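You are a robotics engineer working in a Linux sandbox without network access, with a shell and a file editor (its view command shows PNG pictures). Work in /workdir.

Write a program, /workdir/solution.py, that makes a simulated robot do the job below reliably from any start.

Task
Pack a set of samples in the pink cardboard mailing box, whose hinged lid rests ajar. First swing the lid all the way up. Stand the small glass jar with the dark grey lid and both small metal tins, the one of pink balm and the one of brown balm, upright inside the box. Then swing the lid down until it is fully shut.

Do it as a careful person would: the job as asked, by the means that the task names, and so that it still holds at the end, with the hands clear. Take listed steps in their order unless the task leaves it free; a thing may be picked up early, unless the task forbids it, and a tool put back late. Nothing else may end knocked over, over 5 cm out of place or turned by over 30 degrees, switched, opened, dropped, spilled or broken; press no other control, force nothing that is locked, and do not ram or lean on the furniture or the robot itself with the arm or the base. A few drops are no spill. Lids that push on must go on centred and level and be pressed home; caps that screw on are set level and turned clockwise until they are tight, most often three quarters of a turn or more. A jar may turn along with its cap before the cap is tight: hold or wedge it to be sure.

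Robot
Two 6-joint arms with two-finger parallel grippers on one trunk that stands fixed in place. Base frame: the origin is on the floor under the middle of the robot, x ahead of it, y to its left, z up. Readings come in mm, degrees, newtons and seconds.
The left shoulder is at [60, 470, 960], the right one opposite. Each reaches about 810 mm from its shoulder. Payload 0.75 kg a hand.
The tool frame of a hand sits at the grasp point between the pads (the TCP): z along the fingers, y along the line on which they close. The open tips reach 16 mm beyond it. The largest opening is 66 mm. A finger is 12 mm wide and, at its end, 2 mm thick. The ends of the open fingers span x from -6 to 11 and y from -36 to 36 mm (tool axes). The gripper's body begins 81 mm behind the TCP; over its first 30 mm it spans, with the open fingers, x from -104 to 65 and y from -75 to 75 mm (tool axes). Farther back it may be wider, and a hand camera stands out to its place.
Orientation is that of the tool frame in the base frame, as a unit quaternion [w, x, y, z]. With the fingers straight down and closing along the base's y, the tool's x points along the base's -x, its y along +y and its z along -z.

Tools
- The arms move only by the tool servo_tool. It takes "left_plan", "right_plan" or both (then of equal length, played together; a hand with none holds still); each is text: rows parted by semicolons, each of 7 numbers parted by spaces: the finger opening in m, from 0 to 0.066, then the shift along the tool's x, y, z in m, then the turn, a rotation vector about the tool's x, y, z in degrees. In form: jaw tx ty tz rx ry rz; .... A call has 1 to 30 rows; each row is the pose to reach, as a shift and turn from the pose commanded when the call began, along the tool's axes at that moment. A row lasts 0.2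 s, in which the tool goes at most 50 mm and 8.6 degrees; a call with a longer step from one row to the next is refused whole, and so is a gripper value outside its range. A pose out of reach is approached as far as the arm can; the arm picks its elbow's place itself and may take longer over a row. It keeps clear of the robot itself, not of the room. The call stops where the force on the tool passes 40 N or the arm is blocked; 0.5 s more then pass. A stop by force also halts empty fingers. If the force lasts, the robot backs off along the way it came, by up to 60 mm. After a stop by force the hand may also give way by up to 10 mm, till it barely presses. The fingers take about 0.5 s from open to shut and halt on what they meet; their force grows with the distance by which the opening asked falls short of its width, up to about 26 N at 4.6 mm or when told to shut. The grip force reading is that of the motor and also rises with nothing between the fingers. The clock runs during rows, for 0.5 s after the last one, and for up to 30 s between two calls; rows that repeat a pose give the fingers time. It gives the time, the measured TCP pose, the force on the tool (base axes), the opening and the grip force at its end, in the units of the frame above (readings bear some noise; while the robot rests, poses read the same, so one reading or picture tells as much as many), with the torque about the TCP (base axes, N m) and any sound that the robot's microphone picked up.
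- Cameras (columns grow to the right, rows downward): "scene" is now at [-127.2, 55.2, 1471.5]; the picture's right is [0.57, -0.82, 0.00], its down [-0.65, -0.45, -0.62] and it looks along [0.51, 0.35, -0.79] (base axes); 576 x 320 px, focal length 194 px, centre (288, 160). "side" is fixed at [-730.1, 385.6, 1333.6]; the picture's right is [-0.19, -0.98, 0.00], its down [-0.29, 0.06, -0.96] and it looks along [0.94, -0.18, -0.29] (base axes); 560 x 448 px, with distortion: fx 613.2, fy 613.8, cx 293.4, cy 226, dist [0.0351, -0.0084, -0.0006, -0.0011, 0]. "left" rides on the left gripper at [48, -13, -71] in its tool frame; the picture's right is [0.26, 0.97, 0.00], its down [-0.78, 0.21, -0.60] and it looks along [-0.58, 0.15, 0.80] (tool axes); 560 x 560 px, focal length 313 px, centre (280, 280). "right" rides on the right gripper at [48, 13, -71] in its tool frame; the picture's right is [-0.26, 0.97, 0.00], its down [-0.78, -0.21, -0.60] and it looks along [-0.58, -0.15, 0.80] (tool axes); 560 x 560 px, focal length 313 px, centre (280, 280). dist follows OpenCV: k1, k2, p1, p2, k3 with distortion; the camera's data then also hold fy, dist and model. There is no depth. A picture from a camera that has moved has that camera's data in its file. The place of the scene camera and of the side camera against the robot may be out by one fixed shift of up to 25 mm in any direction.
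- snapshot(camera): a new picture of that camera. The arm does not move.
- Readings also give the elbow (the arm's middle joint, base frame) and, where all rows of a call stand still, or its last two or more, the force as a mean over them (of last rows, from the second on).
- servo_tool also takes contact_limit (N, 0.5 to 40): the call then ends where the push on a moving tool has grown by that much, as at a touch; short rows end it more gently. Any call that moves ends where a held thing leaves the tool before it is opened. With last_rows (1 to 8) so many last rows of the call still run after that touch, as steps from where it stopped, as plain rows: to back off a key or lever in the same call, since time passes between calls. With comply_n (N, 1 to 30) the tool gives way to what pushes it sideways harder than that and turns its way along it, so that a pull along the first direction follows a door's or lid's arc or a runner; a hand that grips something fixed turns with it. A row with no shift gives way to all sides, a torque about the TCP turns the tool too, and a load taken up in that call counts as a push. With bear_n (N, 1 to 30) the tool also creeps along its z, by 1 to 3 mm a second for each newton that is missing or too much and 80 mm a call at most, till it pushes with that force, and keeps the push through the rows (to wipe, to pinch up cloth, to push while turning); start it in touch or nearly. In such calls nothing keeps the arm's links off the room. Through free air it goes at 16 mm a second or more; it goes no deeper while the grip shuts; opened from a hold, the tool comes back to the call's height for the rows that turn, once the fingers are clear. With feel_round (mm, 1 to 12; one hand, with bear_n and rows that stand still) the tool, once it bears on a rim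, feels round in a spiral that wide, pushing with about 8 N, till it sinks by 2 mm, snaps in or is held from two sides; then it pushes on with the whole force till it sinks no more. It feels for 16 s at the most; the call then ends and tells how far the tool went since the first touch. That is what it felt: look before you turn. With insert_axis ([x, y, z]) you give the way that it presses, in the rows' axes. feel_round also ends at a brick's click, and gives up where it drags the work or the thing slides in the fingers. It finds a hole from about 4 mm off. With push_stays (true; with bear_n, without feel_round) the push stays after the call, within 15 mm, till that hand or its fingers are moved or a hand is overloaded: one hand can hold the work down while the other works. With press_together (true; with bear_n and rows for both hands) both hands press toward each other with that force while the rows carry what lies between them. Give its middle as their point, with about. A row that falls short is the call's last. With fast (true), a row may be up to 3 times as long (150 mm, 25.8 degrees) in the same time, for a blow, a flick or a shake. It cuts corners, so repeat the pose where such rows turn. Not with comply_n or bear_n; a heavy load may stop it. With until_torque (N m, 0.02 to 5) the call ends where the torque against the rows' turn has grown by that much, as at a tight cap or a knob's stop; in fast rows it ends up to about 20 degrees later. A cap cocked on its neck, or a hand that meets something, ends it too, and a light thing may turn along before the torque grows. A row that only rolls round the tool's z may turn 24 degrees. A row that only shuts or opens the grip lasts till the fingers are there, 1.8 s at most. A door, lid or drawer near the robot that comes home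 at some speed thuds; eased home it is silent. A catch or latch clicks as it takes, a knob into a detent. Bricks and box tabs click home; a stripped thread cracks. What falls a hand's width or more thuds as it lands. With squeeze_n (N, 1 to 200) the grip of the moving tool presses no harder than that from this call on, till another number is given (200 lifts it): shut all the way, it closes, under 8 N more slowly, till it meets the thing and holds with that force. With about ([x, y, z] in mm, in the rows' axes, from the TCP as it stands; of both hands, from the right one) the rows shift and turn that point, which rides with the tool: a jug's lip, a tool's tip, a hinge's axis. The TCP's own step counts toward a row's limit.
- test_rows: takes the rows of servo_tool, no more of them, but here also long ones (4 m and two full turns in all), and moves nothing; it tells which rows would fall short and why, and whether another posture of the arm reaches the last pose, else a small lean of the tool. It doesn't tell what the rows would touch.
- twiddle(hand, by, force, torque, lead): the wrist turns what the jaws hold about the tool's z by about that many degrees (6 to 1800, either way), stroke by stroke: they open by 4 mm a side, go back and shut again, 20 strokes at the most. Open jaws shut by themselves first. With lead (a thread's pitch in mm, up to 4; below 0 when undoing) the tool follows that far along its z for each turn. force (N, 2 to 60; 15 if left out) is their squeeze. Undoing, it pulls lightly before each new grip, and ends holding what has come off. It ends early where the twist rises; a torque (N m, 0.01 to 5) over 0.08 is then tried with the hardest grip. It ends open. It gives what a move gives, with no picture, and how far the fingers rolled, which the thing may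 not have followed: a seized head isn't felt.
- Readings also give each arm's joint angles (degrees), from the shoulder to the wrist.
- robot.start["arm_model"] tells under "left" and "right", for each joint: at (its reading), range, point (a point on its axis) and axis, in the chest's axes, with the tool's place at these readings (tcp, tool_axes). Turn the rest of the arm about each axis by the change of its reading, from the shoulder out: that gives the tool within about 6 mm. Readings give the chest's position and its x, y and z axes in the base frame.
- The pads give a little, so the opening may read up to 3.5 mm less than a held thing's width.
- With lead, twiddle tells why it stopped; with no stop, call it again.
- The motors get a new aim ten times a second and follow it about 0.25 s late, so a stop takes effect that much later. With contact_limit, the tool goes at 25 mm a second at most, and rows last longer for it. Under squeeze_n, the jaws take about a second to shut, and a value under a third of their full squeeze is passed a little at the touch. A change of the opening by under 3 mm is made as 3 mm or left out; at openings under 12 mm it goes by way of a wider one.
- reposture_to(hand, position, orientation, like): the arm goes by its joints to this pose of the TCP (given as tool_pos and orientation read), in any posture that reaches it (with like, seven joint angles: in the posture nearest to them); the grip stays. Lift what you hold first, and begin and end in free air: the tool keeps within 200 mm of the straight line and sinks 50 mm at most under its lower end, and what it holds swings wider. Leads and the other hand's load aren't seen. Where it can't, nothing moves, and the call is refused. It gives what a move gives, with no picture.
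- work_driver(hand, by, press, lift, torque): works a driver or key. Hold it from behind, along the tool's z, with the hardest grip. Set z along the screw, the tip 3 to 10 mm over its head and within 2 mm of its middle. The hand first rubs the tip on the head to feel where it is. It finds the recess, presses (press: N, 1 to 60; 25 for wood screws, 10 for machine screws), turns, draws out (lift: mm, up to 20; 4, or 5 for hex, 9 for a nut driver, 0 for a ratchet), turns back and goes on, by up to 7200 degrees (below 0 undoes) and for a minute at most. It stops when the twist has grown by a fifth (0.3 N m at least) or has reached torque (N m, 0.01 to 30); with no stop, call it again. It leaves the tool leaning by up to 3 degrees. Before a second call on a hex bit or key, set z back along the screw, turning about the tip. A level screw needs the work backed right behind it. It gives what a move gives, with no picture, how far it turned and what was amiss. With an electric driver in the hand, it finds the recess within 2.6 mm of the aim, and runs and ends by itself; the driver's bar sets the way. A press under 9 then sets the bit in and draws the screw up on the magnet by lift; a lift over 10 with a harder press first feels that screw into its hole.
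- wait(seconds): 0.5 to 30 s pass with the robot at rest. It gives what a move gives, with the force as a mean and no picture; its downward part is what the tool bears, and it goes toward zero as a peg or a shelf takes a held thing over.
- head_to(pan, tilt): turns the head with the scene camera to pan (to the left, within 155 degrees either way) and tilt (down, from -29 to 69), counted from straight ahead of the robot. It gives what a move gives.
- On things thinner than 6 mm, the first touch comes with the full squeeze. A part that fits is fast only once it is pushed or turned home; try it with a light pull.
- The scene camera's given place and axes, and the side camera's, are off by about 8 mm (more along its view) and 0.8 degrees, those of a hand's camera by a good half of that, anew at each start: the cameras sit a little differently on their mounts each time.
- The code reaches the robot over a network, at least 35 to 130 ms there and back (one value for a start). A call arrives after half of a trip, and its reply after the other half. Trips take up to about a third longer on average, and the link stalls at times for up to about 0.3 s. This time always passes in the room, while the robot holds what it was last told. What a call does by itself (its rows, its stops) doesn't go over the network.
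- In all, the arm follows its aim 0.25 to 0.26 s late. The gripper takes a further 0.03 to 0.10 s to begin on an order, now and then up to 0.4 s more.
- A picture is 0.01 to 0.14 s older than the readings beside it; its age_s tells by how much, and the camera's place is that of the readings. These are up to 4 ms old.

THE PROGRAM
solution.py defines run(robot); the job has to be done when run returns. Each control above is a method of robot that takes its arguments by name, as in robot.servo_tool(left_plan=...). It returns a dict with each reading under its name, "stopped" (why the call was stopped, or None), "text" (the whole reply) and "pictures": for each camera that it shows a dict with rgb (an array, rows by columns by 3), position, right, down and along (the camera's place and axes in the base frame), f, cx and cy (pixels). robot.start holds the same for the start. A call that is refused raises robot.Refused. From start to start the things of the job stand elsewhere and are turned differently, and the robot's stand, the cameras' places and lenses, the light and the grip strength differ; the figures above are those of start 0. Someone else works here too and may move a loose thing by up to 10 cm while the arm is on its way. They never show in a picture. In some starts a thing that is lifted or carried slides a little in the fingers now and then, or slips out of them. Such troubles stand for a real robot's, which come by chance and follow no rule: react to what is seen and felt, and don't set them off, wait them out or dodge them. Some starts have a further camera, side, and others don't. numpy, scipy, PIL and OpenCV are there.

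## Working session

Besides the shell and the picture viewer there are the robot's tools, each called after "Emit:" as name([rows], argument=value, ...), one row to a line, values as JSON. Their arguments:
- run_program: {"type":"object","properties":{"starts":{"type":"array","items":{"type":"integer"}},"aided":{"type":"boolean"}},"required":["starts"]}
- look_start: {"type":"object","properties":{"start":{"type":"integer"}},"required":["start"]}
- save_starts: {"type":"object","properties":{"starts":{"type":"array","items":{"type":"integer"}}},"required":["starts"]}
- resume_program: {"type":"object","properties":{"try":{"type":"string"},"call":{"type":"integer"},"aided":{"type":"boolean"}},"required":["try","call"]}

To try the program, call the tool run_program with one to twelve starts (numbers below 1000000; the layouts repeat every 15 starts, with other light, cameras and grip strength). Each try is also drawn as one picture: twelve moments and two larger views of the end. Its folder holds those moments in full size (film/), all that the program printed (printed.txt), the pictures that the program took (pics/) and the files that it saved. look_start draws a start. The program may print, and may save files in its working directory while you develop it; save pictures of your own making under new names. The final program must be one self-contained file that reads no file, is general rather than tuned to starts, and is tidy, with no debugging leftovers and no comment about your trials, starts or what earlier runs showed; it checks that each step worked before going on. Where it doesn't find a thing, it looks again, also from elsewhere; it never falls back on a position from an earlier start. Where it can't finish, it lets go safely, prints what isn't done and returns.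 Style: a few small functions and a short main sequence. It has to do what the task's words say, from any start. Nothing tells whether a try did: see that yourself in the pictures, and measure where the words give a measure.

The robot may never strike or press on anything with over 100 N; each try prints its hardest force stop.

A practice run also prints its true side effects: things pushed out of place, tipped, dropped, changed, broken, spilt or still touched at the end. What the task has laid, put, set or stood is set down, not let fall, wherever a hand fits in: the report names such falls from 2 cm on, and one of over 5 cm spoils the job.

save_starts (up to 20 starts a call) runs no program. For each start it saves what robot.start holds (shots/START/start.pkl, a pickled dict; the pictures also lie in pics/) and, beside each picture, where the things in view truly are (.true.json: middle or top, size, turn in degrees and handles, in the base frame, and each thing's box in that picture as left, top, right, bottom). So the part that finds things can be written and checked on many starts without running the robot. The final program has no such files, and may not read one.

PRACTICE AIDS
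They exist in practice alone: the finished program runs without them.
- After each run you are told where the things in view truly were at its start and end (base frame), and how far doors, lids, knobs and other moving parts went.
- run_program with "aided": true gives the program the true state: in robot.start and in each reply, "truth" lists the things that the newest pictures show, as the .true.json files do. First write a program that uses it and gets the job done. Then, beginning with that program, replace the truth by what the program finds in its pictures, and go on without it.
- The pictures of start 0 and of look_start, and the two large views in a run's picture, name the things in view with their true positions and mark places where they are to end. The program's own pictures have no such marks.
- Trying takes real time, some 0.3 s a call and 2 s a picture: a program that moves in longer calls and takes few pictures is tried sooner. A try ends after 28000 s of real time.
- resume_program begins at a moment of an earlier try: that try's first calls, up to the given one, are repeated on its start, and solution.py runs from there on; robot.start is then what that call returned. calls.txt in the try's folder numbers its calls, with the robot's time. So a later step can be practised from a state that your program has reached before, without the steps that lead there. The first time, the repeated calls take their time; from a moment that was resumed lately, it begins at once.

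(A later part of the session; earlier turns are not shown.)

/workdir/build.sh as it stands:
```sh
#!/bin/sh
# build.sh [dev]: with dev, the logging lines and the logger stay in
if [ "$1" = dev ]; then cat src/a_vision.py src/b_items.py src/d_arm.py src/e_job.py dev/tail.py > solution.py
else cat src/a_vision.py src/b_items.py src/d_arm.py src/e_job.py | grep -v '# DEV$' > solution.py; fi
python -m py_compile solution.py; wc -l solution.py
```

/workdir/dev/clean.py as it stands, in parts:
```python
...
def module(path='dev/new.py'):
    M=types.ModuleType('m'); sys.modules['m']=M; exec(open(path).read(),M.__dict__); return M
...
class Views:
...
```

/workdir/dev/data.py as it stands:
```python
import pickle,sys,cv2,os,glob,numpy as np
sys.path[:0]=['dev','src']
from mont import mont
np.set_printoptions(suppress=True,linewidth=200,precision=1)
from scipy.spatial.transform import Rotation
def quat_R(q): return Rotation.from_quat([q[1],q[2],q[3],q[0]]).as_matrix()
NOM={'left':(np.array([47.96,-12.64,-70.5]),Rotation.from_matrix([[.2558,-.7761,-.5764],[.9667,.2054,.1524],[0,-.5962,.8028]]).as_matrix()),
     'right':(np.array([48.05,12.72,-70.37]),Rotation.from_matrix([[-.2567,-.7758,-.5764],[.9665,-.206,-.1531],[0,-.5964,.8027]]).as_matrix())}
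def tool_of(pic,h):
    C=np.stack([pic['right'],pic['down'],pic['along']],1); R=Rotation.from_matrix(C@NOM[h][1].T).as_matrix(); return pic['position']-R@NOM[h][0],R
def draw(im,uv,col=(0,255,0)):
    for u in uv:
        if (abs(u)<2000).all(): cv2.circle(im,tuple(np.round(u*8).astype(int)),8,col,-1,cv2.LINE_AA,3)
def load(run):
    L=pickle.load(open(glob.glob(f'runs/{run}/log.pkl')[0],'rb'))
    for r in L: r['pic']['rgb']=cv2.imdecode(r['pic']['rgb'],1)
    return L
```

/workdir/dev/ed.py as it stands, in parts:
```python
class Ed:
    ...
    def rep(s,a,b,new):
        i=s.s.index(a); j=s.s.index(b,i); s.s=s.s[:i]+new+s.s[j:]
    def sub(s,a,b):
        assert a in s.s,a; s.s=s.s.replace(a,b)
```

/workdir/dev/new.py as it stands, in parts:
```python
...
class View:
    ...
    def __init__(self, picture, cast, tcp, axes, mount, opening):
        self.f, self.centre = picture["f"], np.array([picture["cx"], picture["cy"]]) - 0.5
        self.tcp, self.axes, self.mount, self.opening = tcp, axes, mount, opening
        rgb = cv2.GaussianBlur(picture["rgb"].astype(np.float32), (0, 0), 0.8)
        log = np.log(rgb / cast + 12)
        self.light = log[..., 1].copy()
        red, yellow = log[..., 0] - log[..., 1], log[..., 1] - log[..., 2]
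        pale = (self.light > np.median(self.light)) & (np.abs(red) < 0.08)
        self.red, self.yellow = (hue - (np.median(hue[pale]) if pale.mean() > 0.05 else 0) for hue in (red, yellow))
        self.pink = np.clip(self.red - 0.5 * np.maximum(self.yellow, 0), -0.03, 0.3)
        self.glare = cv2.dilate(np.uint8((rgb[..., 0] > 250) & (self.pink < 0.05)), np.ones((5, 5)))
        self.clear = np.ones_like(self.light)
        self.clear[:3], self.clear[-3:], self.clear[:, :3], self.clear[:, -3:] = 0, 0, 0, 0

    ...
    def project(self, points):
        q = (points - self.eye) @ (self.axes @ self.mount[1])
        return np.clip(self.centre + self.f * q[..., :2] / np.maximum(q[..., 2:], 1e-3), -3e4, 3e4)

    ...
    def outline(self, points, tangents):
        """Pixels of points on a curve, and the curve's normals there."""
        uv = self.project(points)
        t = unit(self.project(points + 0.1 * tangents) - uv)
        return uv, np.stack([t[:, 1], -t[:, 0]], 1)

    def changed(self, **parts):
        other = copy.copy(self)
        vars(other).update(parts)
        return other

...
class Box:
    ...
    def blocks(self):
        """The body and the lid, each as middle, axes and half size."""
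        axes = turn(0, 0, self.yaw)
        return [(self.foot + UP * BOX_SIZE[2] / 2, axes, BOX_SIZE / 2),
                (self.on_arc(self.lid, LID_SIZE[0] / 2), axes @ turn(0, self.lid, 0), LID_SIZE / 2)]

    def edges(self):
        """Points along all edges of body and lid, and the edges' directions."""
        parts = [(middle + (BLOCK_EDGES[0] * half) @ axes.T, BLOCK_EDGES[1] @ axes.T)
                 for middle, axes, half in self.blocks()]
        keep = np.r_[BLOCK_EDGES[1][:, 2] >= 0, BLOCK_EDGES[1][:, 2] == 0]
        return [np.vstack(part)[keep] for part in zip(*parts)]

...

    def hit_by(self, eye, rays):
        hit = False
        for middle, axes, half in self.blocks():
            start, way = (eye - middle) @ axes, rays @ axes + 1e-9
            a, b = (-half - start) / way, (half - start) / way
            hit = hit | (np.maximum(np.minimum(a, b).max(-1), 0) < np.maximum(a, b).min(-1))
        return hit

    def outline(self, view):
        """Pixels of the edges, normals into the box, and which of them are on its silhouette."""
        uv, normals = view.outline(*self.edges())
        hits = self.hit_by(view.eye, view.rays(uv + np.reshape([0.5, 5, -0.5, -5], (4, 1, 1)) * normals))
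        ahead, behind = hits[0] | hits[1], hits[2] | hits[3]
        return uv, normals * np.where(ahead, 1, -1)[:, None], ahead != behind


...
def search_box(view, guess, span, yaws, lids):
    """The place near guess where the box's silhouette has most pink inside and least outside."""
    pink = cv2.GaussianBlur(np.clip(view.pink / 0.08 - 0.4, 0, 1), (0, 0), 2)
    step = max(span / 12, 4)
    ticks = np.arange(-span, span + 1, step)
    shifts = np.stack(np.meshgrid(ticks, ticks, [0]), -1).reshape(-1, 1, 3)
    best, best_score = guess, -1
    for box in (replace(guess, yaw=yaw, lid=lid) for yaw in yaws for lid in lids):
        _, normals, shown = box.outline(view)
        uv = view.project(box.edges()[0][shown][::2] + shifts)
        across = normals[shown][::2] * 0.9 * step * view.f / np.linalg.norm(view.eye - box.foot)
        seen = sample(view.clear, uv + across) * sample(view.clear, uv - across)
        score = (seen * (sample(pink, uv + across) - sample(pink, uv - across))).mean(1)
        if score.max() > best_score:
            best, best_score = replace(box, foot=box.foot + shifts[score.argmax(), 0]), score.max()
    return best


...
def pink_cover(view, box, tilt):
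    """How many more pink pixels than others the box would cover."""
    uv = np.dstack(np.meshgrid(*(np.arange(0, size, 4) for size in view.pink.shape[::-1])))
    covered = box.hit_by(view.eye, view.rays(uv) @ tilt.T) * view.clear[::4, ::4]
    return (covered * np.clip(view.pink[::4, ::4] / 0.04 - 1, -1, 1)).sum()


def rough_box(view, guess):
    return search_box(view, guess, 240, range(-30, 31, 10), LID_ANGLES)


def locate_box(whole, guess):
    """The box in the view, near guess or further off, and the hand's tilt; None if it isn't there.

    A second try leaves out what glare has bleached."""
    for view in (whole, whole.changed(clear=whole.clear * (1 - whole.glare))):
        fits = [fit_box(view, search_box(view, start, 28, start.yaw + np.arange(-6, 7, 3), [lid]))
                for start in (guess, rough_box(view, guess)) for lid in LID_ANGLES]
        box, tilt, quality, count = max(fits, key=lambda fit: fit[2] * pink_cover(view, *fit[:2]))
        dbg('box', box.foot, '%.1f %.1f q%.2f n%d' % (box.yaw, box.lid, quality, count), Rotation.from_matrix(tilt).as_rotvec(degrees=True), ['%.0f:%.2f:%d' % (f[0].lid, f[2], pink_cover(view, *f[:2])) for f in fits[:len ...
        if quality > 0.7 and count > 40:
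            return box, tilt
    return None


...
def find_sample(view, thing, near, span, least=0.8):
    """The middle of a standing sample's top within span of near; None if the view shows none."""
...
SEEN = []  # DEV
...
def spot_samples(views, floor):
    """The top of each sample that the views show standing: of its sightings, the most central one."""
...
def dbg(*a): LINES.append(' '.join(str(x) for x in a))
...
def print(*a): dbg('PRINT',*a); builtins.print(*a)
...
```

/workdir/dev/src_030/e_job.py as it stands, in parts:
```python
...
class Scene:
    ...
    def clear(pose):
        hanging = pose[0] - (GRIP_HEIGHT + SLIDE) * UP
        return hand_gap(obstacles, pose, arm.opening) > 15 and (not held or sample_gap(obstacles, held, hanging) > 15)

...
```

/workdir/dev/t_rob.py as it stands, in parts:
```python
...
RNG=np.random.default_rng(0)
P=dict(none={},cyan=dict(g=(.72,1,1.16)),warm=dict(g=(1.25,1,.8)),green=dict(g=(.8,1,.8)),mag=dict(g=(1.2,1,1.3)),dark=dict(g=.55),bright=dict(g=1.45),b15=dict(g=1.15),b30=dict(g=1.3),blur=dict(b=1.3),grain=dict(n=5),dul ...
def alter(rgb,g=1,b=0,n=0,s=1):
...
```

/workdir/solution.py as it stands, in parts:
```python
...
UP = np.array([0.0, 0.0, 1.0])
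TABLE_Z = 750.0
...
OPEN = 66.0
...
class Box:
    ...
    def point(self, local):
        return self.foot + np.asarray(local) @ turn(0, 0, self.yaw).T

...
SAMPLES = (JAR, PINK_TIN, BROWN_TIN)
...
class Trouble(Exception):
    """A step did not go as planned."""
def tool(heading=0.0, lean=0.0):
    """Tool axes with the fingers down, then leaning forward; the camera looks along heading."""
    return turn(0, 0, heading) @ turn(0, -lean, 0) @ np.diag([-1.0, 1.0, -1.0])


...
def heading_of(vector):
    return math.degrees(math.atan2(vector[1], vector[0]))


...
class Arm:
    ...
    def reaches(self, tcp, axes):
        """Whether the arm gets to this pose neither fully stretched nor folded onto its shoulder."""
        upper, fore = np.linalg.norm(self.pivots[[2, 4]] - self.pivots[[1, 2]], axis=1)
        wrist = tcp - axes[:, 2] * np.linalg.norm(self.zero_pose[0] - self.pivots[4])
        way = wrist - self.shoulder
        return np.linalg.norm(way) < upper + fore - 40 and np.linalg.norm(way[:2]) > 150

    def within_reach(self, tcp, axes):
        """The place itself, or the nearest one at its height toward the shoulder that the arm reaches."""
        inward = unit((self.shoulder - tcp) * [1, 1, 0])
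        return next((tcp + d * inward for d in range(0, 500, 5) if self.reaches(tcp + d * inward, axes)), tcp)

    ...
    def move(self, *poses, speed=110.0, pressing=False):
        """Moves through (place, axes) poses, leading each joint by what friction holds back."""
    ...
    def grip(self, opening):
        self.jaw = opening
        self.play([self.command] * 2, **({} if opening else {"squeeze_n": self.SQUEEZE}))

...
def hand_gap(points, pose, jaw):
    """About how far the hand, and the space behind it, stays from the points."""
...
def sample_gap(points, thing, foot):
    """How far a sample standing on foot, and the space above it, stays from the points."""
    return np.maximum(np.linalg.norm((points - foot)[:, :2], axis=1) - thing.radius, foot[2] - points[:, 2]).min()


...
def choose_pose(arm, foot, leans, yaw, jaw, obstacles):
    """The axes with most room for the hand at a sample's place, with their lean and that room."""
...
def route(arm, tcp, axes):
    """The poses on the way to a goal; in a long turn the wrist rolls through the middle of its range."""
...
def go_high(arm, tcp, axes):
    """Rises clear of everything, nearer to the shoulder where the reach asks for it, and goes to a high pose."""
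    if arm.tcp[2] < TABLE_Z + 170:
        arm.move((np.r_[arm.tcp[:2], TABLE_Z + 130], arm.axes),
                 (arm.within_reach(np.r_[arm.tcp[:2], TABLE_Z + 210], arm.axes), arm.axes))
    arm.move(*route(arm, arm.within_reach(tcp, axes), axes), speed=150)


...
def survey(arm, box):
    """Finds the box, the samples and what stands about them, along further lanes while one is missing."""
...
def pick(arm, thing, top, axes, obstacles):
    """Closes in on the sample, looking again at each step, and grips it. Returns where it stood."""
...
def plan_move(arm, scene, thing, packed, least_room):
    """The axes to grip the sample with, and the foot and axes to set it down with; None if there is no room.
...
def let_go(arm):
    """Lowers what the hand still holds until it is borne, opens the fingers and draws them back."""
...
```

View /tmp/m.png

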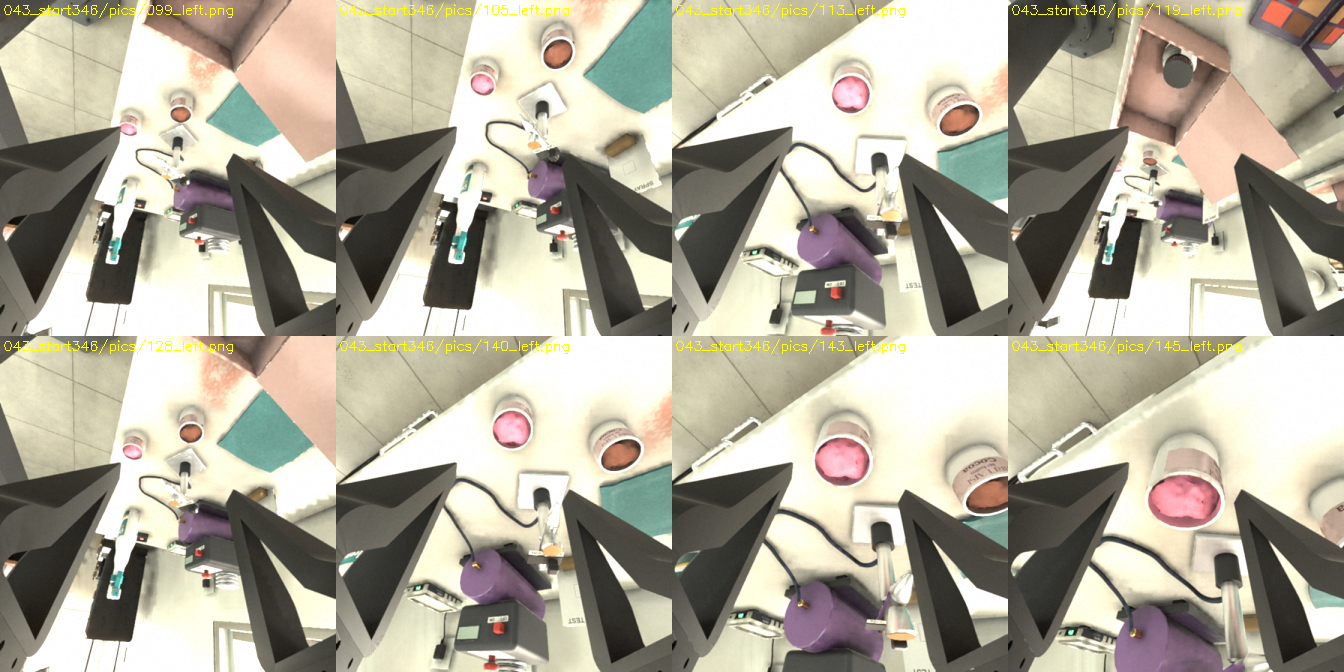

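```bash
cd /workdir && cat > /tmp/t.py <<'EOF'
import glob,cv2,numpy as np,re
R={}
for f in glob.glob('runs/0*_start*/pics/000_left.png')+glob.glob('shots/*/pics/000_left.png'):
    k=int(re.search(r'(?:start|shots/)(\d+)/pics',f)[1])
    if f.startswith('runs/') and int(f[5:8]) in (19,20,21,22,23,41,42): continue
    im=cv2.imread(f); o=cv2.imread(f.replace('left','right'))
    g=im[...,1]; R[k]=((im[...,2]>250).mean(),np.percentile(g,75),g.mean(),(o[...,2]>250).mean() if o is not None else -1,o[...,1].mean() if o is not None else -1)
print(len(R))
for k,v in sorted(R.items(),key=lambda t:-t[1][2])[:14]: print(k,np.round(v,2))
print(np.percentile([v[2] for v in R.values()],[0,5,25,50,75,90,95,100]).round(), np.percentile([v[4] for v in R.values()],[0,5,25,50,75,90,95,100]).round())
EOF
python /tmp/t.py
```

```text
176
346 [  0.24 238.   163.91   0.    95.95]
1079 [6.000e-02 1.900e+02 1.328e+02 0.000e+00 9.977e+01]
1034 [5.0000e-02 1.8700e+02 1.2953e+02 0.0000e+00 1.2629e+02]
1047 [4.0000e-02 1.7100e+02 1.2119e+02 0.0000e+00 8.6250e+01]
1092 [6.0000e-02 1.6800e+02 1.2069e+02 0.0000e+00 1.1289e+02]
302 [1.0000e-02 1.6700e+02 1.1665e+02 0.0000e+00 1.0109e+02]
335 [3.0000e-02 1.6300e+02 1.1413e+02 0.0000e+00 9.4440e+01]
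1008 [1.0000e-02 1.5500e+02 1.1246e+02 0.0000e+00 1.0992e+02]
7 [3.0000e-02 1.6000e+02 1.1219e+02 0.0000e+00 9.5870e+01]
1041 [1.0000e-02 1.6500e+02 1.1198e+02 0.0000e+00 1.1739e+02]
1086 [1.0000e-02 1.5700e+02 1.1086e+02 0.0000e+00 1.0310e+02]
345 [  0.   155.   110.79   0.   110.21]
1070 [2.0000e-02 1.5900e+02 1.1039e+02 0.0000e+00 1.2385e+02]
347 [  0.   158.   109.42   0.    97.97]
[ 62.  75.  83.  90.  96. 107. 112. 164.] [ 57.  76.  84.  92.  98. 110. 116. 134.]
```

```bash
cd /workdir && cp dev/new.py dev/old.py && python - <<'EOF'
import sys; sys.path.insert(0,'dev')
from ed import Ed
with Ed('src/a_vision.py') as e:
    e.sub('''        self.glare = cv2.dilate(np.uint8((rgb[..., 0] > 250) & (self.pink < 0.05)), np.ones((5, 5)))
''','''        self.red += (rgb[..., 0] > 250) * np.clip(2 * self.red, 0, 0.15)     # a clipped red is redder than it reads
        self.glare = False
''')
    e.rep('    def hit_by(self','    def outline(self, view):','''    def pink_at(self, view, uv):
        """Which pixels show the box, save the top of its lid where glare bleaches that."""
        rays, hit = view.rays(uv), False
        for middle, axes, half in self.blocks():
            start, way = (view.eye - middle) @ axes, rays @ axes + 1e-9
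            enter, leave = np.sort([(-half - start) / way, (half - start) / way], axis=0)
            inside = np.maximum(enter.max(-1), 0) < leave.min(-1)
            hit = hit | inside
        return hit & ~(inside & (enter.argmax(-1) == 2) & (view.glare and start[2] > 0))

''')
    e.sub('''        hits = self.hit_by(view.eye, view.rays(uv + np.reshape([0.5, 5, -0.5, -5], (4, 1, 1)) * normals))
        ahead, behind = hits[0] | hits[1], hits[2] | hits[3]
        return uv, normals * np.where(ahead, 1, -1)[:, None], ahead != behind
''','''        hits = self.pink_at(view, uv + np.reshape([0.5, 5, -0.5, -5], (4, 1, 1)) * normals)
        ahead, behind = hits[0] | hits[1], hits[2] | hits[3]
        return uv, normals * np.where(ahead, 1, -1)[:, None], (ahead != behind) & (hits[0] != hits[2])
''')
    e.sub('box.hit_by(view.eye, view.rays(uv) @ tilt.T) * view.clear','box.pink_at(view.changed(axes=tilt @ view.axes), uv) * view.clear')
    e.sub('''    A second try leaves out what glare has bleached."""
    for view in (whole, whole.changed(clear=whole.clear * (1 - whole.glare))):''','''    A second try allows for glare."""
    for view in (plain, plain.changed(glare=True)):''')
    e.sub('def locate_box(whole, guess)','def locate_box(plain, guess)')
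EOF
cat > dev/mk.sh <<'EOF'
#!/bin/sh
cat src/a_vision.py src/b_items.py src/d_arm.py src/e_job.py dev/tail.py > dev/new.py
EOF
chmod +x dev/mk.sh; dev/mk.sh
cat > dev/t_346.py <<'EOF'
import sys,time; sys.path.insert(0,'dev')
from clean import *
M=module(); V=Views(M,'043_start346',float(sys.argv[1]) if sys.argv[1:] else 1)
g=M.rough_box(V(5),M.Box(np.r_[V(5).tcp[:2],750],0.,0.)); print(g)
for n in (8,17,26,37,241,243,246,248):
    t=time.time(); v=V(n); f=M.locate_box(v,g if n<30 else M.replace(g,lid=130 if n<200 else 0)); print(n,'%.1fs'%(time.time()-t),M.LINES[-1],len(M.LINES)); M.LINES.clear()
    if f and n<30: g=f[0]
for n in (113,140,143,145):
    v=V(n); top=np.array([411,35,792.]); M.SEEN.clear(); s=M.find_sample(v,M.PINK_TIN,top,28,least=.65); print(n,s,[(round(x[1],2),x[2],x[4]) for x in M.SEEN])
print({k.name:p for k,p in M.spot_samples([V(n) for n in V.N if 93<n<111],750).items()})
print({k.name:p for k,p in M.spot_samples([V(228)],750).items()})
EOF
python dev/t_346.py; python dev/t_346.py 1.12
```

```text
Box(foot=array([448., 352., 750.]), yaw=0, lid=0.0)
8 2.8s box [448.4 329.6 745. ] 0.6 29.3 q0.87 n84 [-2.1 -0.9  0. ] ['3:0.67:386', '29:0.87:668', '71:0.44:569', '95:0.34:13', '130:0.32:-281'] 2
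17 2.7s box [448.1 329.4 744.2] 0.9 29.6 q0.83 n103 [-2.2 -0.6  0. ] ['29:0.81:659', '30:0.83:660', '70:0.41:461', '104:0.39:-310', '130:0.32:-486'] 2
26 2.8s box [448.6 329.2 744.4] 0.9 29.4 q0.84 n88 [-2.3 -0.8  0. ] ['2:0.64:377', '29:0.81:707', '69:0.44:873', '106:0.41:136', '130:0.36:-107'] 2
37 1.3s box [446.6 330.8 743.7] 1.3 130.1 q0.88 n146 [-2.  -0.1  0. ] ['12:0.60:1581', '39:0.63:1579', '71:0.50:1698', '130:0.88:2891', '130:0.88:2894'] 1
241 2.6s box [440.2 328.1 743.6] -0.3 0.0 q1.00 n58 [-2.1 -0.7  0. ] ['0:1.00:374', '1:1.00:373', '69:0.30:-405', '89:0.27:-1065', '148:0.29:-1407'] 2
243 2.7s box [436.9 331.8 742.8] -0.2 0.6 q1.00 n53 [-1.6  0.1  0. ] ['1:1.00:313', '31:0.24:-154', '58:0.23:-1190', '105:0.24:-2359', '130:0.23:-2498'] 2
246 2.8s box [438.8 330.  746. ] 0.7 0.3 q0.88 n24 [-1.7 -0.1  0. ] ['0:0.88:163', '26:0.26:153', '74:0.24:-428', '92:0.20:-1035', '130:0.11:-1454'] 2
Box(foot=array([448., 352., 750.]), yaw=0, lid=0.0)
8 2.7s box [448.5 330.5 744.4] 0.7 29.3 q0.79 n84 [-1.9 -0.9  0. ] ['-2:0.62:339', '29:0.79:652', '61:0.35:45', '91:0.31:-796', '130:0.32:-1071'] 2
17 2.7s box [448.2 330.2 744.2] 0.8 29.4 q0.69 n105 [-2.1 -0.7  0. ] ['-1:0.63:347', '29:0.69:644', '61:0.34:-60', '110:0.36:-1261', '130:0.30:-1383'] 2
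26 2.6s box [450.2 328.2 745.2] 0.7 28.5 q0.77 n107 [-2.6 -1.3  0. ] ['-7:0.48:318', '29:0.76:701', '69:0.40:-49', '106:0.34:-892', '130:0.30:-1122'] 2
37 1.4s box [450.5 329.9 743.7] 0.6 130.5 q0.84 n146 [-2.1 -0.7  0. ] ['10:0.70:1591', '29:0.73:1587', '61:0.57:1597', '130:0.84:2188', '131:0.84:2189'] 1
241 2.7s box [440.3 328.8 743.1] -0.3 -0.0 q1.00 n58 [-1.9 -0.7  0. ] ['-0:1.00:368', '0:1.00:367', '68:0.28:-1078', '97:0.21:-2049', '118:0.20:-2321'] 2
243 2.6s box [436.4 332.2 742.3] -0.1 0.5 q1.00 n53 [-1.4  0.2  0. ] ['1:1.00:304', '1:0.96:303', '62:0.23:-1267', '108:0.23:-2481', '130:0.23:-2560'] 2
246 2.4s box [437.1 329.7 747.9] -0.7 1.0 q1.00 n23 [-2.1 -0.2  0. ] ['1:1.00:166', '26:0.30:152', '66:0.25:-1550', '100:0.25:-3261', '130:0.10:-3456'] 2Traceback (most recent call last):
  File "/workdir/dev/t_346.py", line 6, in <module>
    t=time.time(); v=V(n); f=M.locate_box(v,g if n<30 else M.replace(g,lid=130 if n<200 else 0)); print(n,'%.1fs'%(time.time()-t),M.LINES[-1],len(M.LINES)); M.LINES.clear()
                             ~~~~~~~~~~~~^^^^^^^^^^^^^^^^^^^^^^^^^^^^^^^^^^^^^^^^^^^^^^^^^^^^^^^
  File "<string>", line 308, in locate_box
  File "<string>", line 299, in rough_box
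  File "<string>", line 269, in search_box
  File "<string>", line 51, in sample
ValueError: cannot reshape array of size 0 into shape (0,2)
Traceback (most recent call last):
  File "/workdir/dev/t_346.py", line 6, in <module>
    t=time.time(); v=V(n); f=M.locate_box(v,g if n<30 else M.replace(g,lid=130 if n<200 else 0)); print(n,'%.1fs'%(time.time()-t),M.LINES[-1],len(M.LINES)); M.LINES.clear()
                             ~~~~~~~~~~~~^^^^^^^^^^^^^^^^^^^^^^^^^^^^^^^^^^^^^^^^^^^^^^^^^^^^^^^
  File "<string>", line 308, in locate_box
  File "<string>", line 299, in rough_box
  File "<string>", line 269, in search_box
  File "<string>", line 51, in sample
ValueError: cannot reshape array of size 0 into shape (0,2)
```

```bash
cd /workdir && python - <<'EOF'
import sys; sys.path.insert(0,'dev')
from ed import Ed
with Ed('src/a_vision.py') as e:
    e.sub('''        _, normals, shown = box.outline(view)
        uv = view.project(box.edges()''','''        _, normals, shown = box.outline(view)
        if not shown.any():
            continue
        uv = view.project(box.edges()''')
EOF
dev/mk.sh; python dev/t_346.py | tail -7 | cut -c1-150; python dev/t_346.py 1.12 | tail -6
(python dev/t_rob.py dev/new.py none,bright $(cat dev/R.txt) > /tmp/a.txt 2>&1 &  python dev/t_rob.py dev/old.py bright $(cat dev/R.txt) > /tmp/b.txt 2>&1; wait); cat /tmp/a.txt /tmp/b.txt
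```

```text
248 2.7s box [448.6 329.2 744.4] 0.9 0.0 q0.00 n0 [0. 0. 0.] ['0:0.00:0', '30:0.04:-72', '66:0.11:-956', '100:0.08:-4203', '130:0.08:-4326'] 2
113 [414.5  37.6 787.2] [(np.float64(1.0), 48, np.True_)]
140 [414.2  37.7 787.7] [(np.float64(1.0), 48, np.True_)]
143 [411.   35.4 790.2] [(np.float64(1.0), 48, np.True_)]
145 [408.9  34.6 790.8] [(np.float64(1.0), 48, np.True_)]
{'tin of pink balm': array([413.7,  45.6, 792. ]), 'tin of brown balm': array([490.2, 133.9, 792. ])}
{'glass jar': array([438.7, 396.6, 801. ]), 'tin of pink balm': array([439. , 334.1, 792. ]), 'tin of brown balm': array([440.4, 279.6, 792. ])}
113 [414.8  37.4 786.8] [(np.float64(1.0), 48, np.True_)]
140 [414.5  37.5 787.2] [(np.float64(1.0), 48, np.True_)]
143 [411.2  35.3 789.9] [(np.float64(1.0), 48, np.True_)]
145 [409.1  34.5 790.5] [(np.float64(1.0), 48, np.True_)]
{'tin of pink balm': array([414.3,  47.3, 792. ]), 'tin of brown balm': array([490.3, 133.8, 792. ])}
{'glass jar': array([438.8, 396.6, 801. ]), 'tin of pink balm': array([438.9, 334.3, 792. ]), 'tin of brown balm': array([440.6, 279.5, 792. ])}
none 148s box n36 miss0 e3.0 q0.97/0.86|re n48 miss0 e7.2 q0.95/0.75|pick n159 miss0 e0.1 q1.00/0.85|packed n69 miss0 e0.0 q1.00/1.00|survey n36 miss0 e0.7 q1.00/1.00|mount n12 miss0 e9.1 q1.00/0.80
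     111(re18:7:q0.96)
bright 145s box n36 miss0 e8.0 q0.94/0.71|re n48 miss0 e8.3 q0.95/0.75|pick n159 miss1 e3.1 q1.00/0.00|packed n69 miss0 e0.0 q1.00/1.00|survey n36 miss0 e2.7 q0.97/0.84|mount n12 miss0 e9.1 q1.00/0.81
     124(box57:q0.88:lid3.5) 6(re61:8:q0.99) 302(pick27:pink @140:99)
bright 128s box n36 miss1 e8.0 q0.94/0.71|re n48 miss0 e8.3 q0.95/0.75|pick n159 miss5 e3.1 q1.00/0.00|packed n69 miss0 e0.0 q1.00/1.00|survey n36 miss0 e2.1 q0.97/0.84|mount n12 miss0 e9.1 q1.00/0.81
     111(pick44:pink @140:99) 124(box57:q0.88:lid3.5) 6(pick30:pink @140:99 pick58:pink @140:99 re61:8:q0.99 box120:q1.0) 302(pick27:pink @140:99 pick28:pink @68:99)
```

```bash
cd /workdir && sed -i 's/b30=dict(g=1.3),/b30=dict(g=1.3),b70=dict(g=1.7),wb=dict(g=(1.12*1.4,1.4,.9*1.4)),cb=dict(g=(.85*1.4,1.4,1.1*1.4)),/' dev/t_rob.py; python dev/t_rob.py dev/old.py none 016_start111; (python dev/t_rob.py dev/new.py wb,b70,cb $(cat dev/R.txt) > /tmp/a.txt 2>&1 &  python dev/t_rob.py dev/old.py wb,b70,cb $(cat dev/R.txt) > /tmp/b.txt 2>&1; wait); cat /tmp/a.txt; echo OLD; cat /tmp/b.txt
```

```text
none 10s box n3 miss0 e0.6 q0.88/0.86|re n4 miss0 e7.2 q0.89/0.77|pick n13 miss0 e0.0 q1.00/0.96|packed n6 miss0 e0.0 q1.00/1.00|survey n3 miss0 e0.7 q1.00/1.00|mount n1 miss0 e0.0 q1.00/1.00
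     111(re18:7:q0.96)
wb 160s box n36 miss3 e8.4 q0.93/0.55|re n48 miss0 e7.4 q0.94/0.76|pick n159 miss0 e3.4 q1.00/0.85|packed n69 miss0 e0.0 q1.00/1.00|survey n36 miss0 e3.2 q0.98/0.87|mount n12 miss0 e9.1 q1.00/0.81
     232(box104:q0.67) 6(rough250 box1:q0.86 re61:7:q0.99) 302(re17:7:q1.0) 228(rough288 box1:q0.55)
b70 130s box n36 miss3 e8.5 q0.95/0.28|re n48 miss0 e10.7 q0.94/0.74|pick n159 miss3 e3.8 q1.00/0.00|packed n69 miss0 e0.0 q1.00/1.00|survey n36 miss0 e2.4 q0.93/0.78|mount n12 miss0 e9.1 q0.99/0.81
     111(box78:q0.58) 124(rough58) 232(re17:9:q0.99) 6(rough201 box1:q0.28 re18:11:q1.0 pick60:pink @24:99 re61:7:q0.97) 302(re17:7:q0.85 pick27:pink @140:99 pick28:pink @68:99) 228(rough288 box1:q0.8:lid33.2)
cb 117s box n36 miss0 e7.6 q0.97/0.86|re n48 miss0 e4.5 q0.94/0.76|pick n159 miss0 e1.6 q1.00/0.90|packed n69 miss0 e0.0 q1.00/1.00|survey n36 miss0 e1.7 q0.98/0.87|mount n12 miss0 e9.1 q1.00/0.81
     124(box1:q0.89:lid-2.5)
OLD
wb 136s box n36 miss6 e10.3 q0.94/0.75|re n48 miss0 e7.4 q0.94/0.76|pick n159 miss9 e3.4 q1.00/0.00|packed n69 miss0 e0.0 q1.00/1.00|survey n36 miss1 e3.3 q0.98/0.87|mount n12 miss0 e9.1 q1.00/0.81
     111(pick44:pink @140:99) 122(box58:q1.0) 124(pick34:pink @140:99 box57:q1.0) 218(box77:q0.75:lid3.5) 232(box104:q0.98:lid30.3) 6(rough250 survey:pink 99 pick30:pink @140:99 pick44:pink @140:99 pick45:pink @68:99 pick58:pink @140:99 re61:7:q0.99 box120:q1.0) 302(box1:q0.99:lid-3.5 re17:7:q1.0 pick27:pink @140:99 pick28:pink @68:99 box45:q1.0) 305(pick30:pink @140:99 box49:q1.0) 228(rough288)
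b70 112s box n36 miss12 e7.3 q0.95/0.74|re n48 miss0 e10.7 q0.94/0.74|pick n159 miss14 e3.8 q1.00/0.00|packed n69 miss2 e0.0 q1.00/1.00|survey n36 miss2 e3.8 q0.93/0.78|mount n12 miss0 e9.1 q0.99/0.81
     111(pick44:pink @140:99 packed61:1of2) 122(pick28:pink @140:99 box58:q1.0) 124(rough58 box1:q0.93:lid-2.7 survey:pink 99 pick34:pink @140:99 box57:q1.0) 218(box1:q1.0 box77:q1.0) 223(box62:q1.0) 232(re17:9:q0.99 pick43:pink @140:99 box104:q1.0) 6(rough201 box1:q0.82 re18:11:q1.0 pick30:pink @140:99 pick44:pink @140:99 pick45:pink @68:99 pick58:pink @140:99 pick60:pink @24:99 re61:7:q0.97 box120:q1.0) 302(survey:pink 99 re17:7:q0.85 pick27:pink @140:99 pick28:pink @68:99 pick29:pink @24:99 packed44:2of3 box45:q1.0) 305(box1:q1.0:lid2.4 pick30:pink @140:99 box49:q1.0) 228(rough288 box1:q0.8:lid33.2 pick44:pink @140:99 box77:q1.0)
cb 92s box n36 miss0 e7.6 q0.97/0.86|re n48 miss0 e4.5 q0.94/0.76|pick n159 miss0 e1.6 q1.00/0.88|packed n69 miss0 e0.0 q1.00/1.00|survey n36 miss0 e1.7 q0.98/0.87|mount n12 miss0 e9.1 q1.00/0.81
     124(box1:q0.89:lid-2.5)
```

```bash
cd /workdir; cat dev/t_land.py | head -30; python dev/t_land.py 024 025 027 028 037 038 2>&1 | tail -30; grep -c 'left the tool' runs/0{30,31,39,40,43}_*/printed.txt | grep -v ':0'
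```

```text
import re,glob,sys,numpy as np
num=lambda s:[float(x) for x in re.findall(r'-?\d+\.?\d*',s)]
for f in sorted(sum((glob.glob(f'runs/{p}*/dbg.txt') for p in sys.argv[1:]),[])):
    L=open(f).read().split('\n')
    for i,l in enumerate(L):
        if l.startswith('plan') and 'none' not in l: name=l.split(' lean')[0][-10:]; lean=l.split('lean ')[1].split()[0]
        if l.startswith('box'): bx=num(l)[0]
        if '!! call' in l and 'left the tool' in l:
            m=next(x for x in L[i:] if ' to [' in x); a=re.findall(r'\[([^]]*)\]',m); at=np.array(num(a[0]))+num(a[1]); h=num(m.split('] h')[1])[0]
            s=next((x for x in L[i:] if x.startswith('survey')),''); r=re.search(f"'{name}': array\\(\\[([^]]*)\\]",s)
            d=np.array(num(r.group(1)))[:2]-at[:2] if r else None
            u=np.radians(h); print(f.split('/')[1].replace('_start',':'),name.strip()[:5],'lean',lean,'h%.0f'%h,'edge+%.0f'%(at[0]-bx+78),'up%.0f'%(at[2]-772),'moved',d if d is None else (np.round(d).astype(int),'fwd %.0f side %.0f'%(d@[np.cos(u),np.sin(u)],d@[-np.sin(u),np.cos(u)])))
024:228 glass lean 0 h-86 edge+54 up83 moved None
024:228 brown lean 0 h-85 edge+45 up104 moved (array([6, 6]), 'fwd -5 side 7')
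025:108 pink  lean 0 h-85 edge+34 up95 moved (array([14, 15]), 'fwd -13 side 16')
025:6 pink  lean 35 h-27 edge+40 up46 moved (array([19, -3]), 'fwd 19 side 6')
025:6 brown lean 15 h93 edge+140 up110 moved (array([-24,   7]), 'fwd 8 side 23')
025:6 brown lean 15 h93 edge+120 up92 moved (array([-15, -10]), 'fwd -10 side 15')
025:6 brown lean 0 h-87 edge+103 up102 moved (array([-4, 22]), 'fwd -23 side -3')
025:8 glass lean 0 h-104 edge+43 up95 moved None
025:8 pink  lean 25 h-74 edge+40 up48 moved (array([-11, -39]), 'fwd 34 side -21')
027:304 glass lean 0 h-88 edge+61 up77 moved None
027:304 pink  lean 0 h-104 edge+53 up101 moved (array([ 7, 62]), 'fwd -62 side -8')
028:6 pink  lean 35 h-28 edge+43 up49 moved (array([-13, -78]), 'fwd 25 side -75')
037:1092 pink  lean 0 h-87 edge+33 up94 moved (array([-24,   4]), 'fwd -5 side -24')
037:1092 pink  lean 0 h-101 edge+14 up112 moved None
runs/030_start316/printed.txt:1
runs/031_start320/printed.txt:1
runs/031_start324/printed.txt:1
runs/031_start326/printed.txt:2
runs/040_start338/printed.txt:3
runs/040_start339/printed.txt:1
```

```bash
cd /workdir && cat > dev/force_topple.py <<'EOF'

# dev only: the first time each sample is gripped, lay it on its side nearby
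_move_sample=move_sample; TOPPLED=set(); RNG=np.random.default_rng(); WHICH=SAMPLES
def move_sample(arm,scene,thing,grip_axes,foot,axes):
    if thing in TOPPLED or thing not in WHICH or arm.hand!='left': return _move_sample(arm,scene,thing,grip_axes,foot,axes)
    obstacles=scene.obstacles(but=thing); lean=math.degrees(math.acos(min(-grip_axes[2,2],1)))
    stood=pick(arm,thing,scene.tops[thing],grip_axes,obstacles); TOPPLED.add(thing)
    for k in range(3000):
        p=np.r_[scene.box.foot[0]+RNG.uniform(-30,70),np.clip(stood[1]+RNG.uniform(-70,70),scene.box.foot[1]-420,scene.box.foot[1]-130),TABLE_Z+42]
        h=heading_of(p-arm.shoulder)+RNG.uniform(-150,150); l=lean-62 if lean>1 or RNG.random()<.5 else 62; a=tool(h,l)
        if all(arm.reaches(p+z*UP,b) for z in (0,130) for b in (a,tool(h,lean))) and hand_gap(obstacles,(p,a),66)>20 and sample_gap(obstacles,thing,p-42*UP)>20: break
    else: return _move_sample(arm,scene,thing,grip_axes,foot,axes) if arm.grip(OPEN) else None
    arm.move((np.r_[arm.tcp[:2],TABLE_Z+200],arm.axes),speed=70); arm.move(*route(arm,arm.within_reach(p+160*UP,tool(h,lean)),tool(h,lean))); arm.move((p+130*UP,a)); arm.move((p,a),speed=60); arm.grip(OPEN)
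    dbg('TOPPLED',thing.name,p,'mouth toward %.0f'%((h+180*(l>lean)+180)%360-180))
    arm.move((p+130*UP,a),speed=60); arm.move((arm.within_reach(p+180*UP,tool(h,0)),tool(h,0)))
    if len(TOPPLED)<len(WHICH):
        thing2=next(t for t in WHICH if t not in TOPPLED); scene.tops[thing]=np.r_[p[:2],TABLE_Z+thing.height]
        plan=plan_move(arm,scene,thing2,{thing:stood},0)
        if plan: return move_sample(arm,scene,thing2,*plan)
    raise Trouble('test topple')
EOF
./build.sh dev; cat dev/force_topple.py >> solution.py; python -m py_compile solution.py
```

```text
1103 solution.py
```

Emit:
run_program(starts=[338], aided=true)

```text
start 338: the program crashed; ended at 559 s after 508 calls; force stops 0; side effects: sample jar tipped; sample jar was dropped, not set down; picture: runs/044_start338/film.png
truly, at the start (base frame, mm): pink mailer lid middle [403.0, 330.0, 847.0], turned to 29.3 degrees (shut 0.0, open 130.0); sample jar middle [360.0, 110.0, 774.0], turned -90.0 degrees; pink mailer inside top [400.0, 330.0, 753.0], turned -90.0 degrees; balm tin middle [367.0, -54.0, 771.0], turned 166.0 degrees; balm tin middle [442.0, 151.0, 771.0], turned -166.0 degrees; glass cleaner spray trigger middle [430.0, -253.0, 975.0], turned to -0.0 degrees (shut 0.0, open 20.0); glass cleaner spray middle [430.0, -290.0, 885.0], turned -90.0 degrees; card reader middle [480.0, -460.0, 761.0], turned -78.0 degrees; pink mailer middle [400.0, 330.0, 780.0], turned -90.0 degrees; eye shadow palette lid middle [556.0, 546.0, 805.0], turned to 105.0 degrees (shut 0.0, open 125.0); eye shadow palette middle [500.0, 540.0, 756.0], turned -84.0 degrees; airbrush compressor vent valve middle [643.0, -150.0, 939.0], turned to 0.0 degrees (shut 0.0, open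 90.0); lid middle [360.0, 110.0, 795.0], turned -90.0 degrees; card reader charger middle [730.0, -450.0, 768.0], turned -90.0 degrees; airbrush compressor power switch middle [596.0, -111.0, 898.0], slid to 0.0 (shut 0.0, open 18.0); lip gloss middle [480.0, 690.0, 802.0], turned -90.0 degrees
truly, at the end (base frame, mm): 
truly, parts that move: pink mailer lid turns from 0 (shut) to 130 (open) degrees: 29.3 at the start, 29.3 to 130 on the way, 130 at the end; glass cleaner spray trigger turns from 0 (shut) to 20 (open) degrees: -0 at the start, -0 to -0 on the way, -0 at the end; eye shadow palette lid turns from 0 (shut) to 125 (open) degrees: 105 at the start, 105 to 105 on the way, 105 at the end; airbrush compressor vent valve turns from 0 (shut) to 90 (open) degrees: 0 at the start, 0 to 0 on the way, 0 at the end; airbrush compressor power switch slides from 0 (shut) to 18 (open) mm: 0 at the start, 0 to 0 on the way, 0 at the end; bulb mirror power switch slides from 0 (shut) to 18 (open) mm: 0 at the start, 0 to 0 on the way, 0 at the end; airbrush air slider slides from 0 (shut) to 18 (open) mm: 0 at the start, 0 to 0 on the way, 0 at the end
Trying again: the left arm was stopped: stopped in row 10 (left hand): the held thing left the tool; the commanded pose is now the measured one
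Trying again: the tin of brown balm is not where it was
Traceback (most recent call last):
  File "solution.py", line 1101, in run
    try: _run(Spy(robot))
         ~~~~^^^^^^^^^^^^
  File "solution.py", line 1051, in run
    box = pack((left, right), box)
  File "solution.py", line 981, in pack
    if not fetch(arms, scene, thing, packed, -2 * np.clip(failures[thing] - 1, 0, 4)):
           ~~~~~^^^^^^^^^^^^^^^^^^^^^^^^^^^^^^^^^^^^^^^^^^^^^^^^^^^^^^^^^^^^^^^^^^^^^
  File "solution.py", line 930, in fetch
    plan = plan_move(arm, scene, thing, packed, least_room)
  File "solution.py", line 896, in plan_move
    nearer = [place + share * (foot - place) for share in (0, 0.2, 0.4, 0.6) for place in packed.values()]
                               ~~~~~^~~~~~~
TypeError: unsupported operand type(s) for -: 'float' and 'NoneType'
```

```bash
cd /workdir && grep -E 'TOPPLED|PRINT|^plan|^survey|^packed|TRUE (sample|tin|one)|!!' runs/044_start338/dbg.txt | cut -c1-190 | head -70
```

```text
      TRUE sample jar [360. 110. 774.] -90.0 0
      TRUE tin0 [367. -54. 771.] 166.0 0
      TRUE tin1 [442. 151. 771.] -166.0 0
packed {}
survey {'glass jar': array([362., 115., 798.]), ' pink balm': array([371., -59., 789.]), 'brown balm': array([444., 154., 789.])} 750 [2.2 0.  1.1] [396.2 332.1 746.6]
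plan left glass jar lean 0 room 22 [-0. 56.  3.]
   !! call 48 servo_tool stopped in row 10 (left hand): the held thing left the tool; the commanded pose is now the measured one []
PRINT Trying again: the left arm was stopped: stopped in row 10 (left hand): the held thing left the tool; the commanded pose is now the measured one
packed {}
survey {' pink balm': array([370., -61., 788.]), 'brown balm': array([444., 150., 788.])} 715 [ 1.7  0.  -0.3] [394.6 335.  746.4]
      TRUE sample jar [359. 210. 777.] 89.0 180
survey {' pink balm': array([370., -61., 788.]), 'brown balm': array([444., 150., 788.])} 1539 [-3.6  0.  -0.8] [394.6 335.  746.4]
survey {' pink balm': array([370., -61., 788.]), 'brown balm': array([444., 150., 788.])} 2251 [-0.9  0.   0.2] [394.6 335.  746.4]
plan left tin of pink balm none; room 21
plan right tin of pink balm none; room 20
packed {}
survey {' pink balm': array([371., -61., 789.]), 'brown balm': array([445., 150., 789.])} 692 [ 1.8  0.  -0. ] [396.2 334.8 746.8]
survey {' pink balm': array([371., -61., 789.]), 'brown balm': array([445., 150., 789.])} 1550 [-2.   0.   0.2] [396.2 334.8 746.8]
survey {' pink balm': array([371., -61., 789.]), 'brown balm': array([445., 150., 789.])} 2264 [-0.9  0.   0.6] [396.2 334.8 746.8]
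plan left tin of pink balm none; room 26
plan right tin of pink balm none; room 24
packed {}
survey {' pink balm': array([369., -64., 789.]), 'brown balm': array([444., 148., 789.])} 683 [ 1.3  0.  -0.3] [393.9 335.1 746.8]
survey {' pink balm': array([369., -64., 789.]), 'brown balm': array([444., 148., 789.])} 1495 [-2.7  0.   0.1] [393.9 335.1 746.8]
survey {' pink balm': array([369., -64., 789.]), 'brown balm': array([444., 148., 789.])} 2161 [-0.9  0.   0.9] [393.9 335.1 746.8]
plan left tin of brown balm lean 0 room 23 [-0. -4.  3.]
PRINT Trying again: the tin of brown balm is not where it was
packed {}
survey {' pink balm': array([371., -58., 789.]), 'brown balm': array([359., 147., 789.])} 605 [2.4 0.  0.4] [395.7 334.7 746.7]
      TRUE tin1 [358. 143. 771.] -170.0 0
survey {' pink balm': array([371., -58., 789.]), 'brown balm': array([359., 147., 789.])} 1350 [-2.8  0.   0.1] [395.7 334.7 746.7]
survey {' pink balm': array([371., -58., 789.]), 'brown balm': array([359., 147., 789.])} 1971 [-0.4  0.   0.6] [395.7 334.7 746.7]
plan left tin of brown balm lean 0 room 18 [-0. -4.  3.]
packed {}
survey {' pink balm': array([370., -61., 789.]), 'brown balm': array([359., 143., 789.])} 638 [ 1.8  0.  -0.3] [395.1 334.7 746.9]
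survey {' pink balm': array([370., -61., 789.]), 'brown balm': array([359., 143., 789.])} 1409 [-3.6  0.  -0.1] [395.1 334.7 746.9]
survey {' pink balm': array([370., -61., 789.]), 'brown balm': array([359., 143., 789.])} 2024 [-0.5  0.   0.7] [395.1 334.7 746.9]
```

```bash
cd /workdir && cat > dev/force_topple.py <<'EOF'

# dev only: lays samples on their sides before the packing begins
_pack=pack; RNG=np.random.default_rng(); WHICH=SAMPLES; STOP=True
def topple(arm,scene,thing):
    obstacles=scene.obstacles(but=thing); foot=np.r_[scene.tops[thing][:2],TABLE_Z]
    grip_axes,lean,room=choose_pose(arm,foot,(0,8,15,25,35,45),scene.box.yaw,OPEN,obstacles)
    if room<0: return
    for k in range(4000):
        p=np.r_[scene.box.foot[0]+RNG.uniform(-25,70),scene.box.foot[1]-RNG.uniform(130,420),TABLE_Z+40]
        h=heading_of(p-arm.shoulder)+RNG.uniform(-150,150); l=lean-62 if lean>1 or RNG.random()<.5 else 62; a=tool(h,l)
        if all(arm.reaches(p+z*UP,b) for z in (0,130) for b in (a,tool(h,lean))) and hand_gap(obstacles,(p,a),66)>18 and sample_gap(obstacles,thing,p-42*UP)>18: break
    else: return
    pick(arm,thing,scene.tops[thing],grip_axes,obstacles)
    arm.move((arm.within_reach(np.r_[arm.tcp[:2],TABLE_Z+185],arm.axes),arm.axes),speed=70); arm.move(*route(arm,arm.within_reach(p+150*UP,tool(h,lean)),tool(h,lean))); arm.move((p+130*UP,a)); arm.move((p,a),speed=60); arm.grip(OPEN)
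    dbg('TOPPLED',thing.name,p,'mouth toward %.0f'%((h+180*(l>lean)+180)%360-180))
    arm.move((p+130*UP,a),speed=60); arm.move((arm.within_reach(p+180*UP,tool(h,0)),tool(h,0)))
    scene.tops[thing]=np.r_[p[:2],TABLE_Z+thing.height]
def pack(arms,box):
    scene=survey(arms[0],box)
    for thing in WHICH:
        try:
            if thing in scene.tops: topple(arms[0],scene,thing)
        except Trouble as t: dbg('TOPPLE FAILED',t); let_go(arms[0])
    go_high(arms[0],scene.box.point([-10,135,255]),tool(-80,20)); dbg('RESUME AT',arms[0].robot.n)
    if STOP:
        survey(arms[0],box); raise Trouble('test over')
    return _pack(arms,box)
EOF
./build.sh dev; cat dev/force_topple.py >> solution.py; python -m py_compile solution.py
```

```text
1103 solution.py
```

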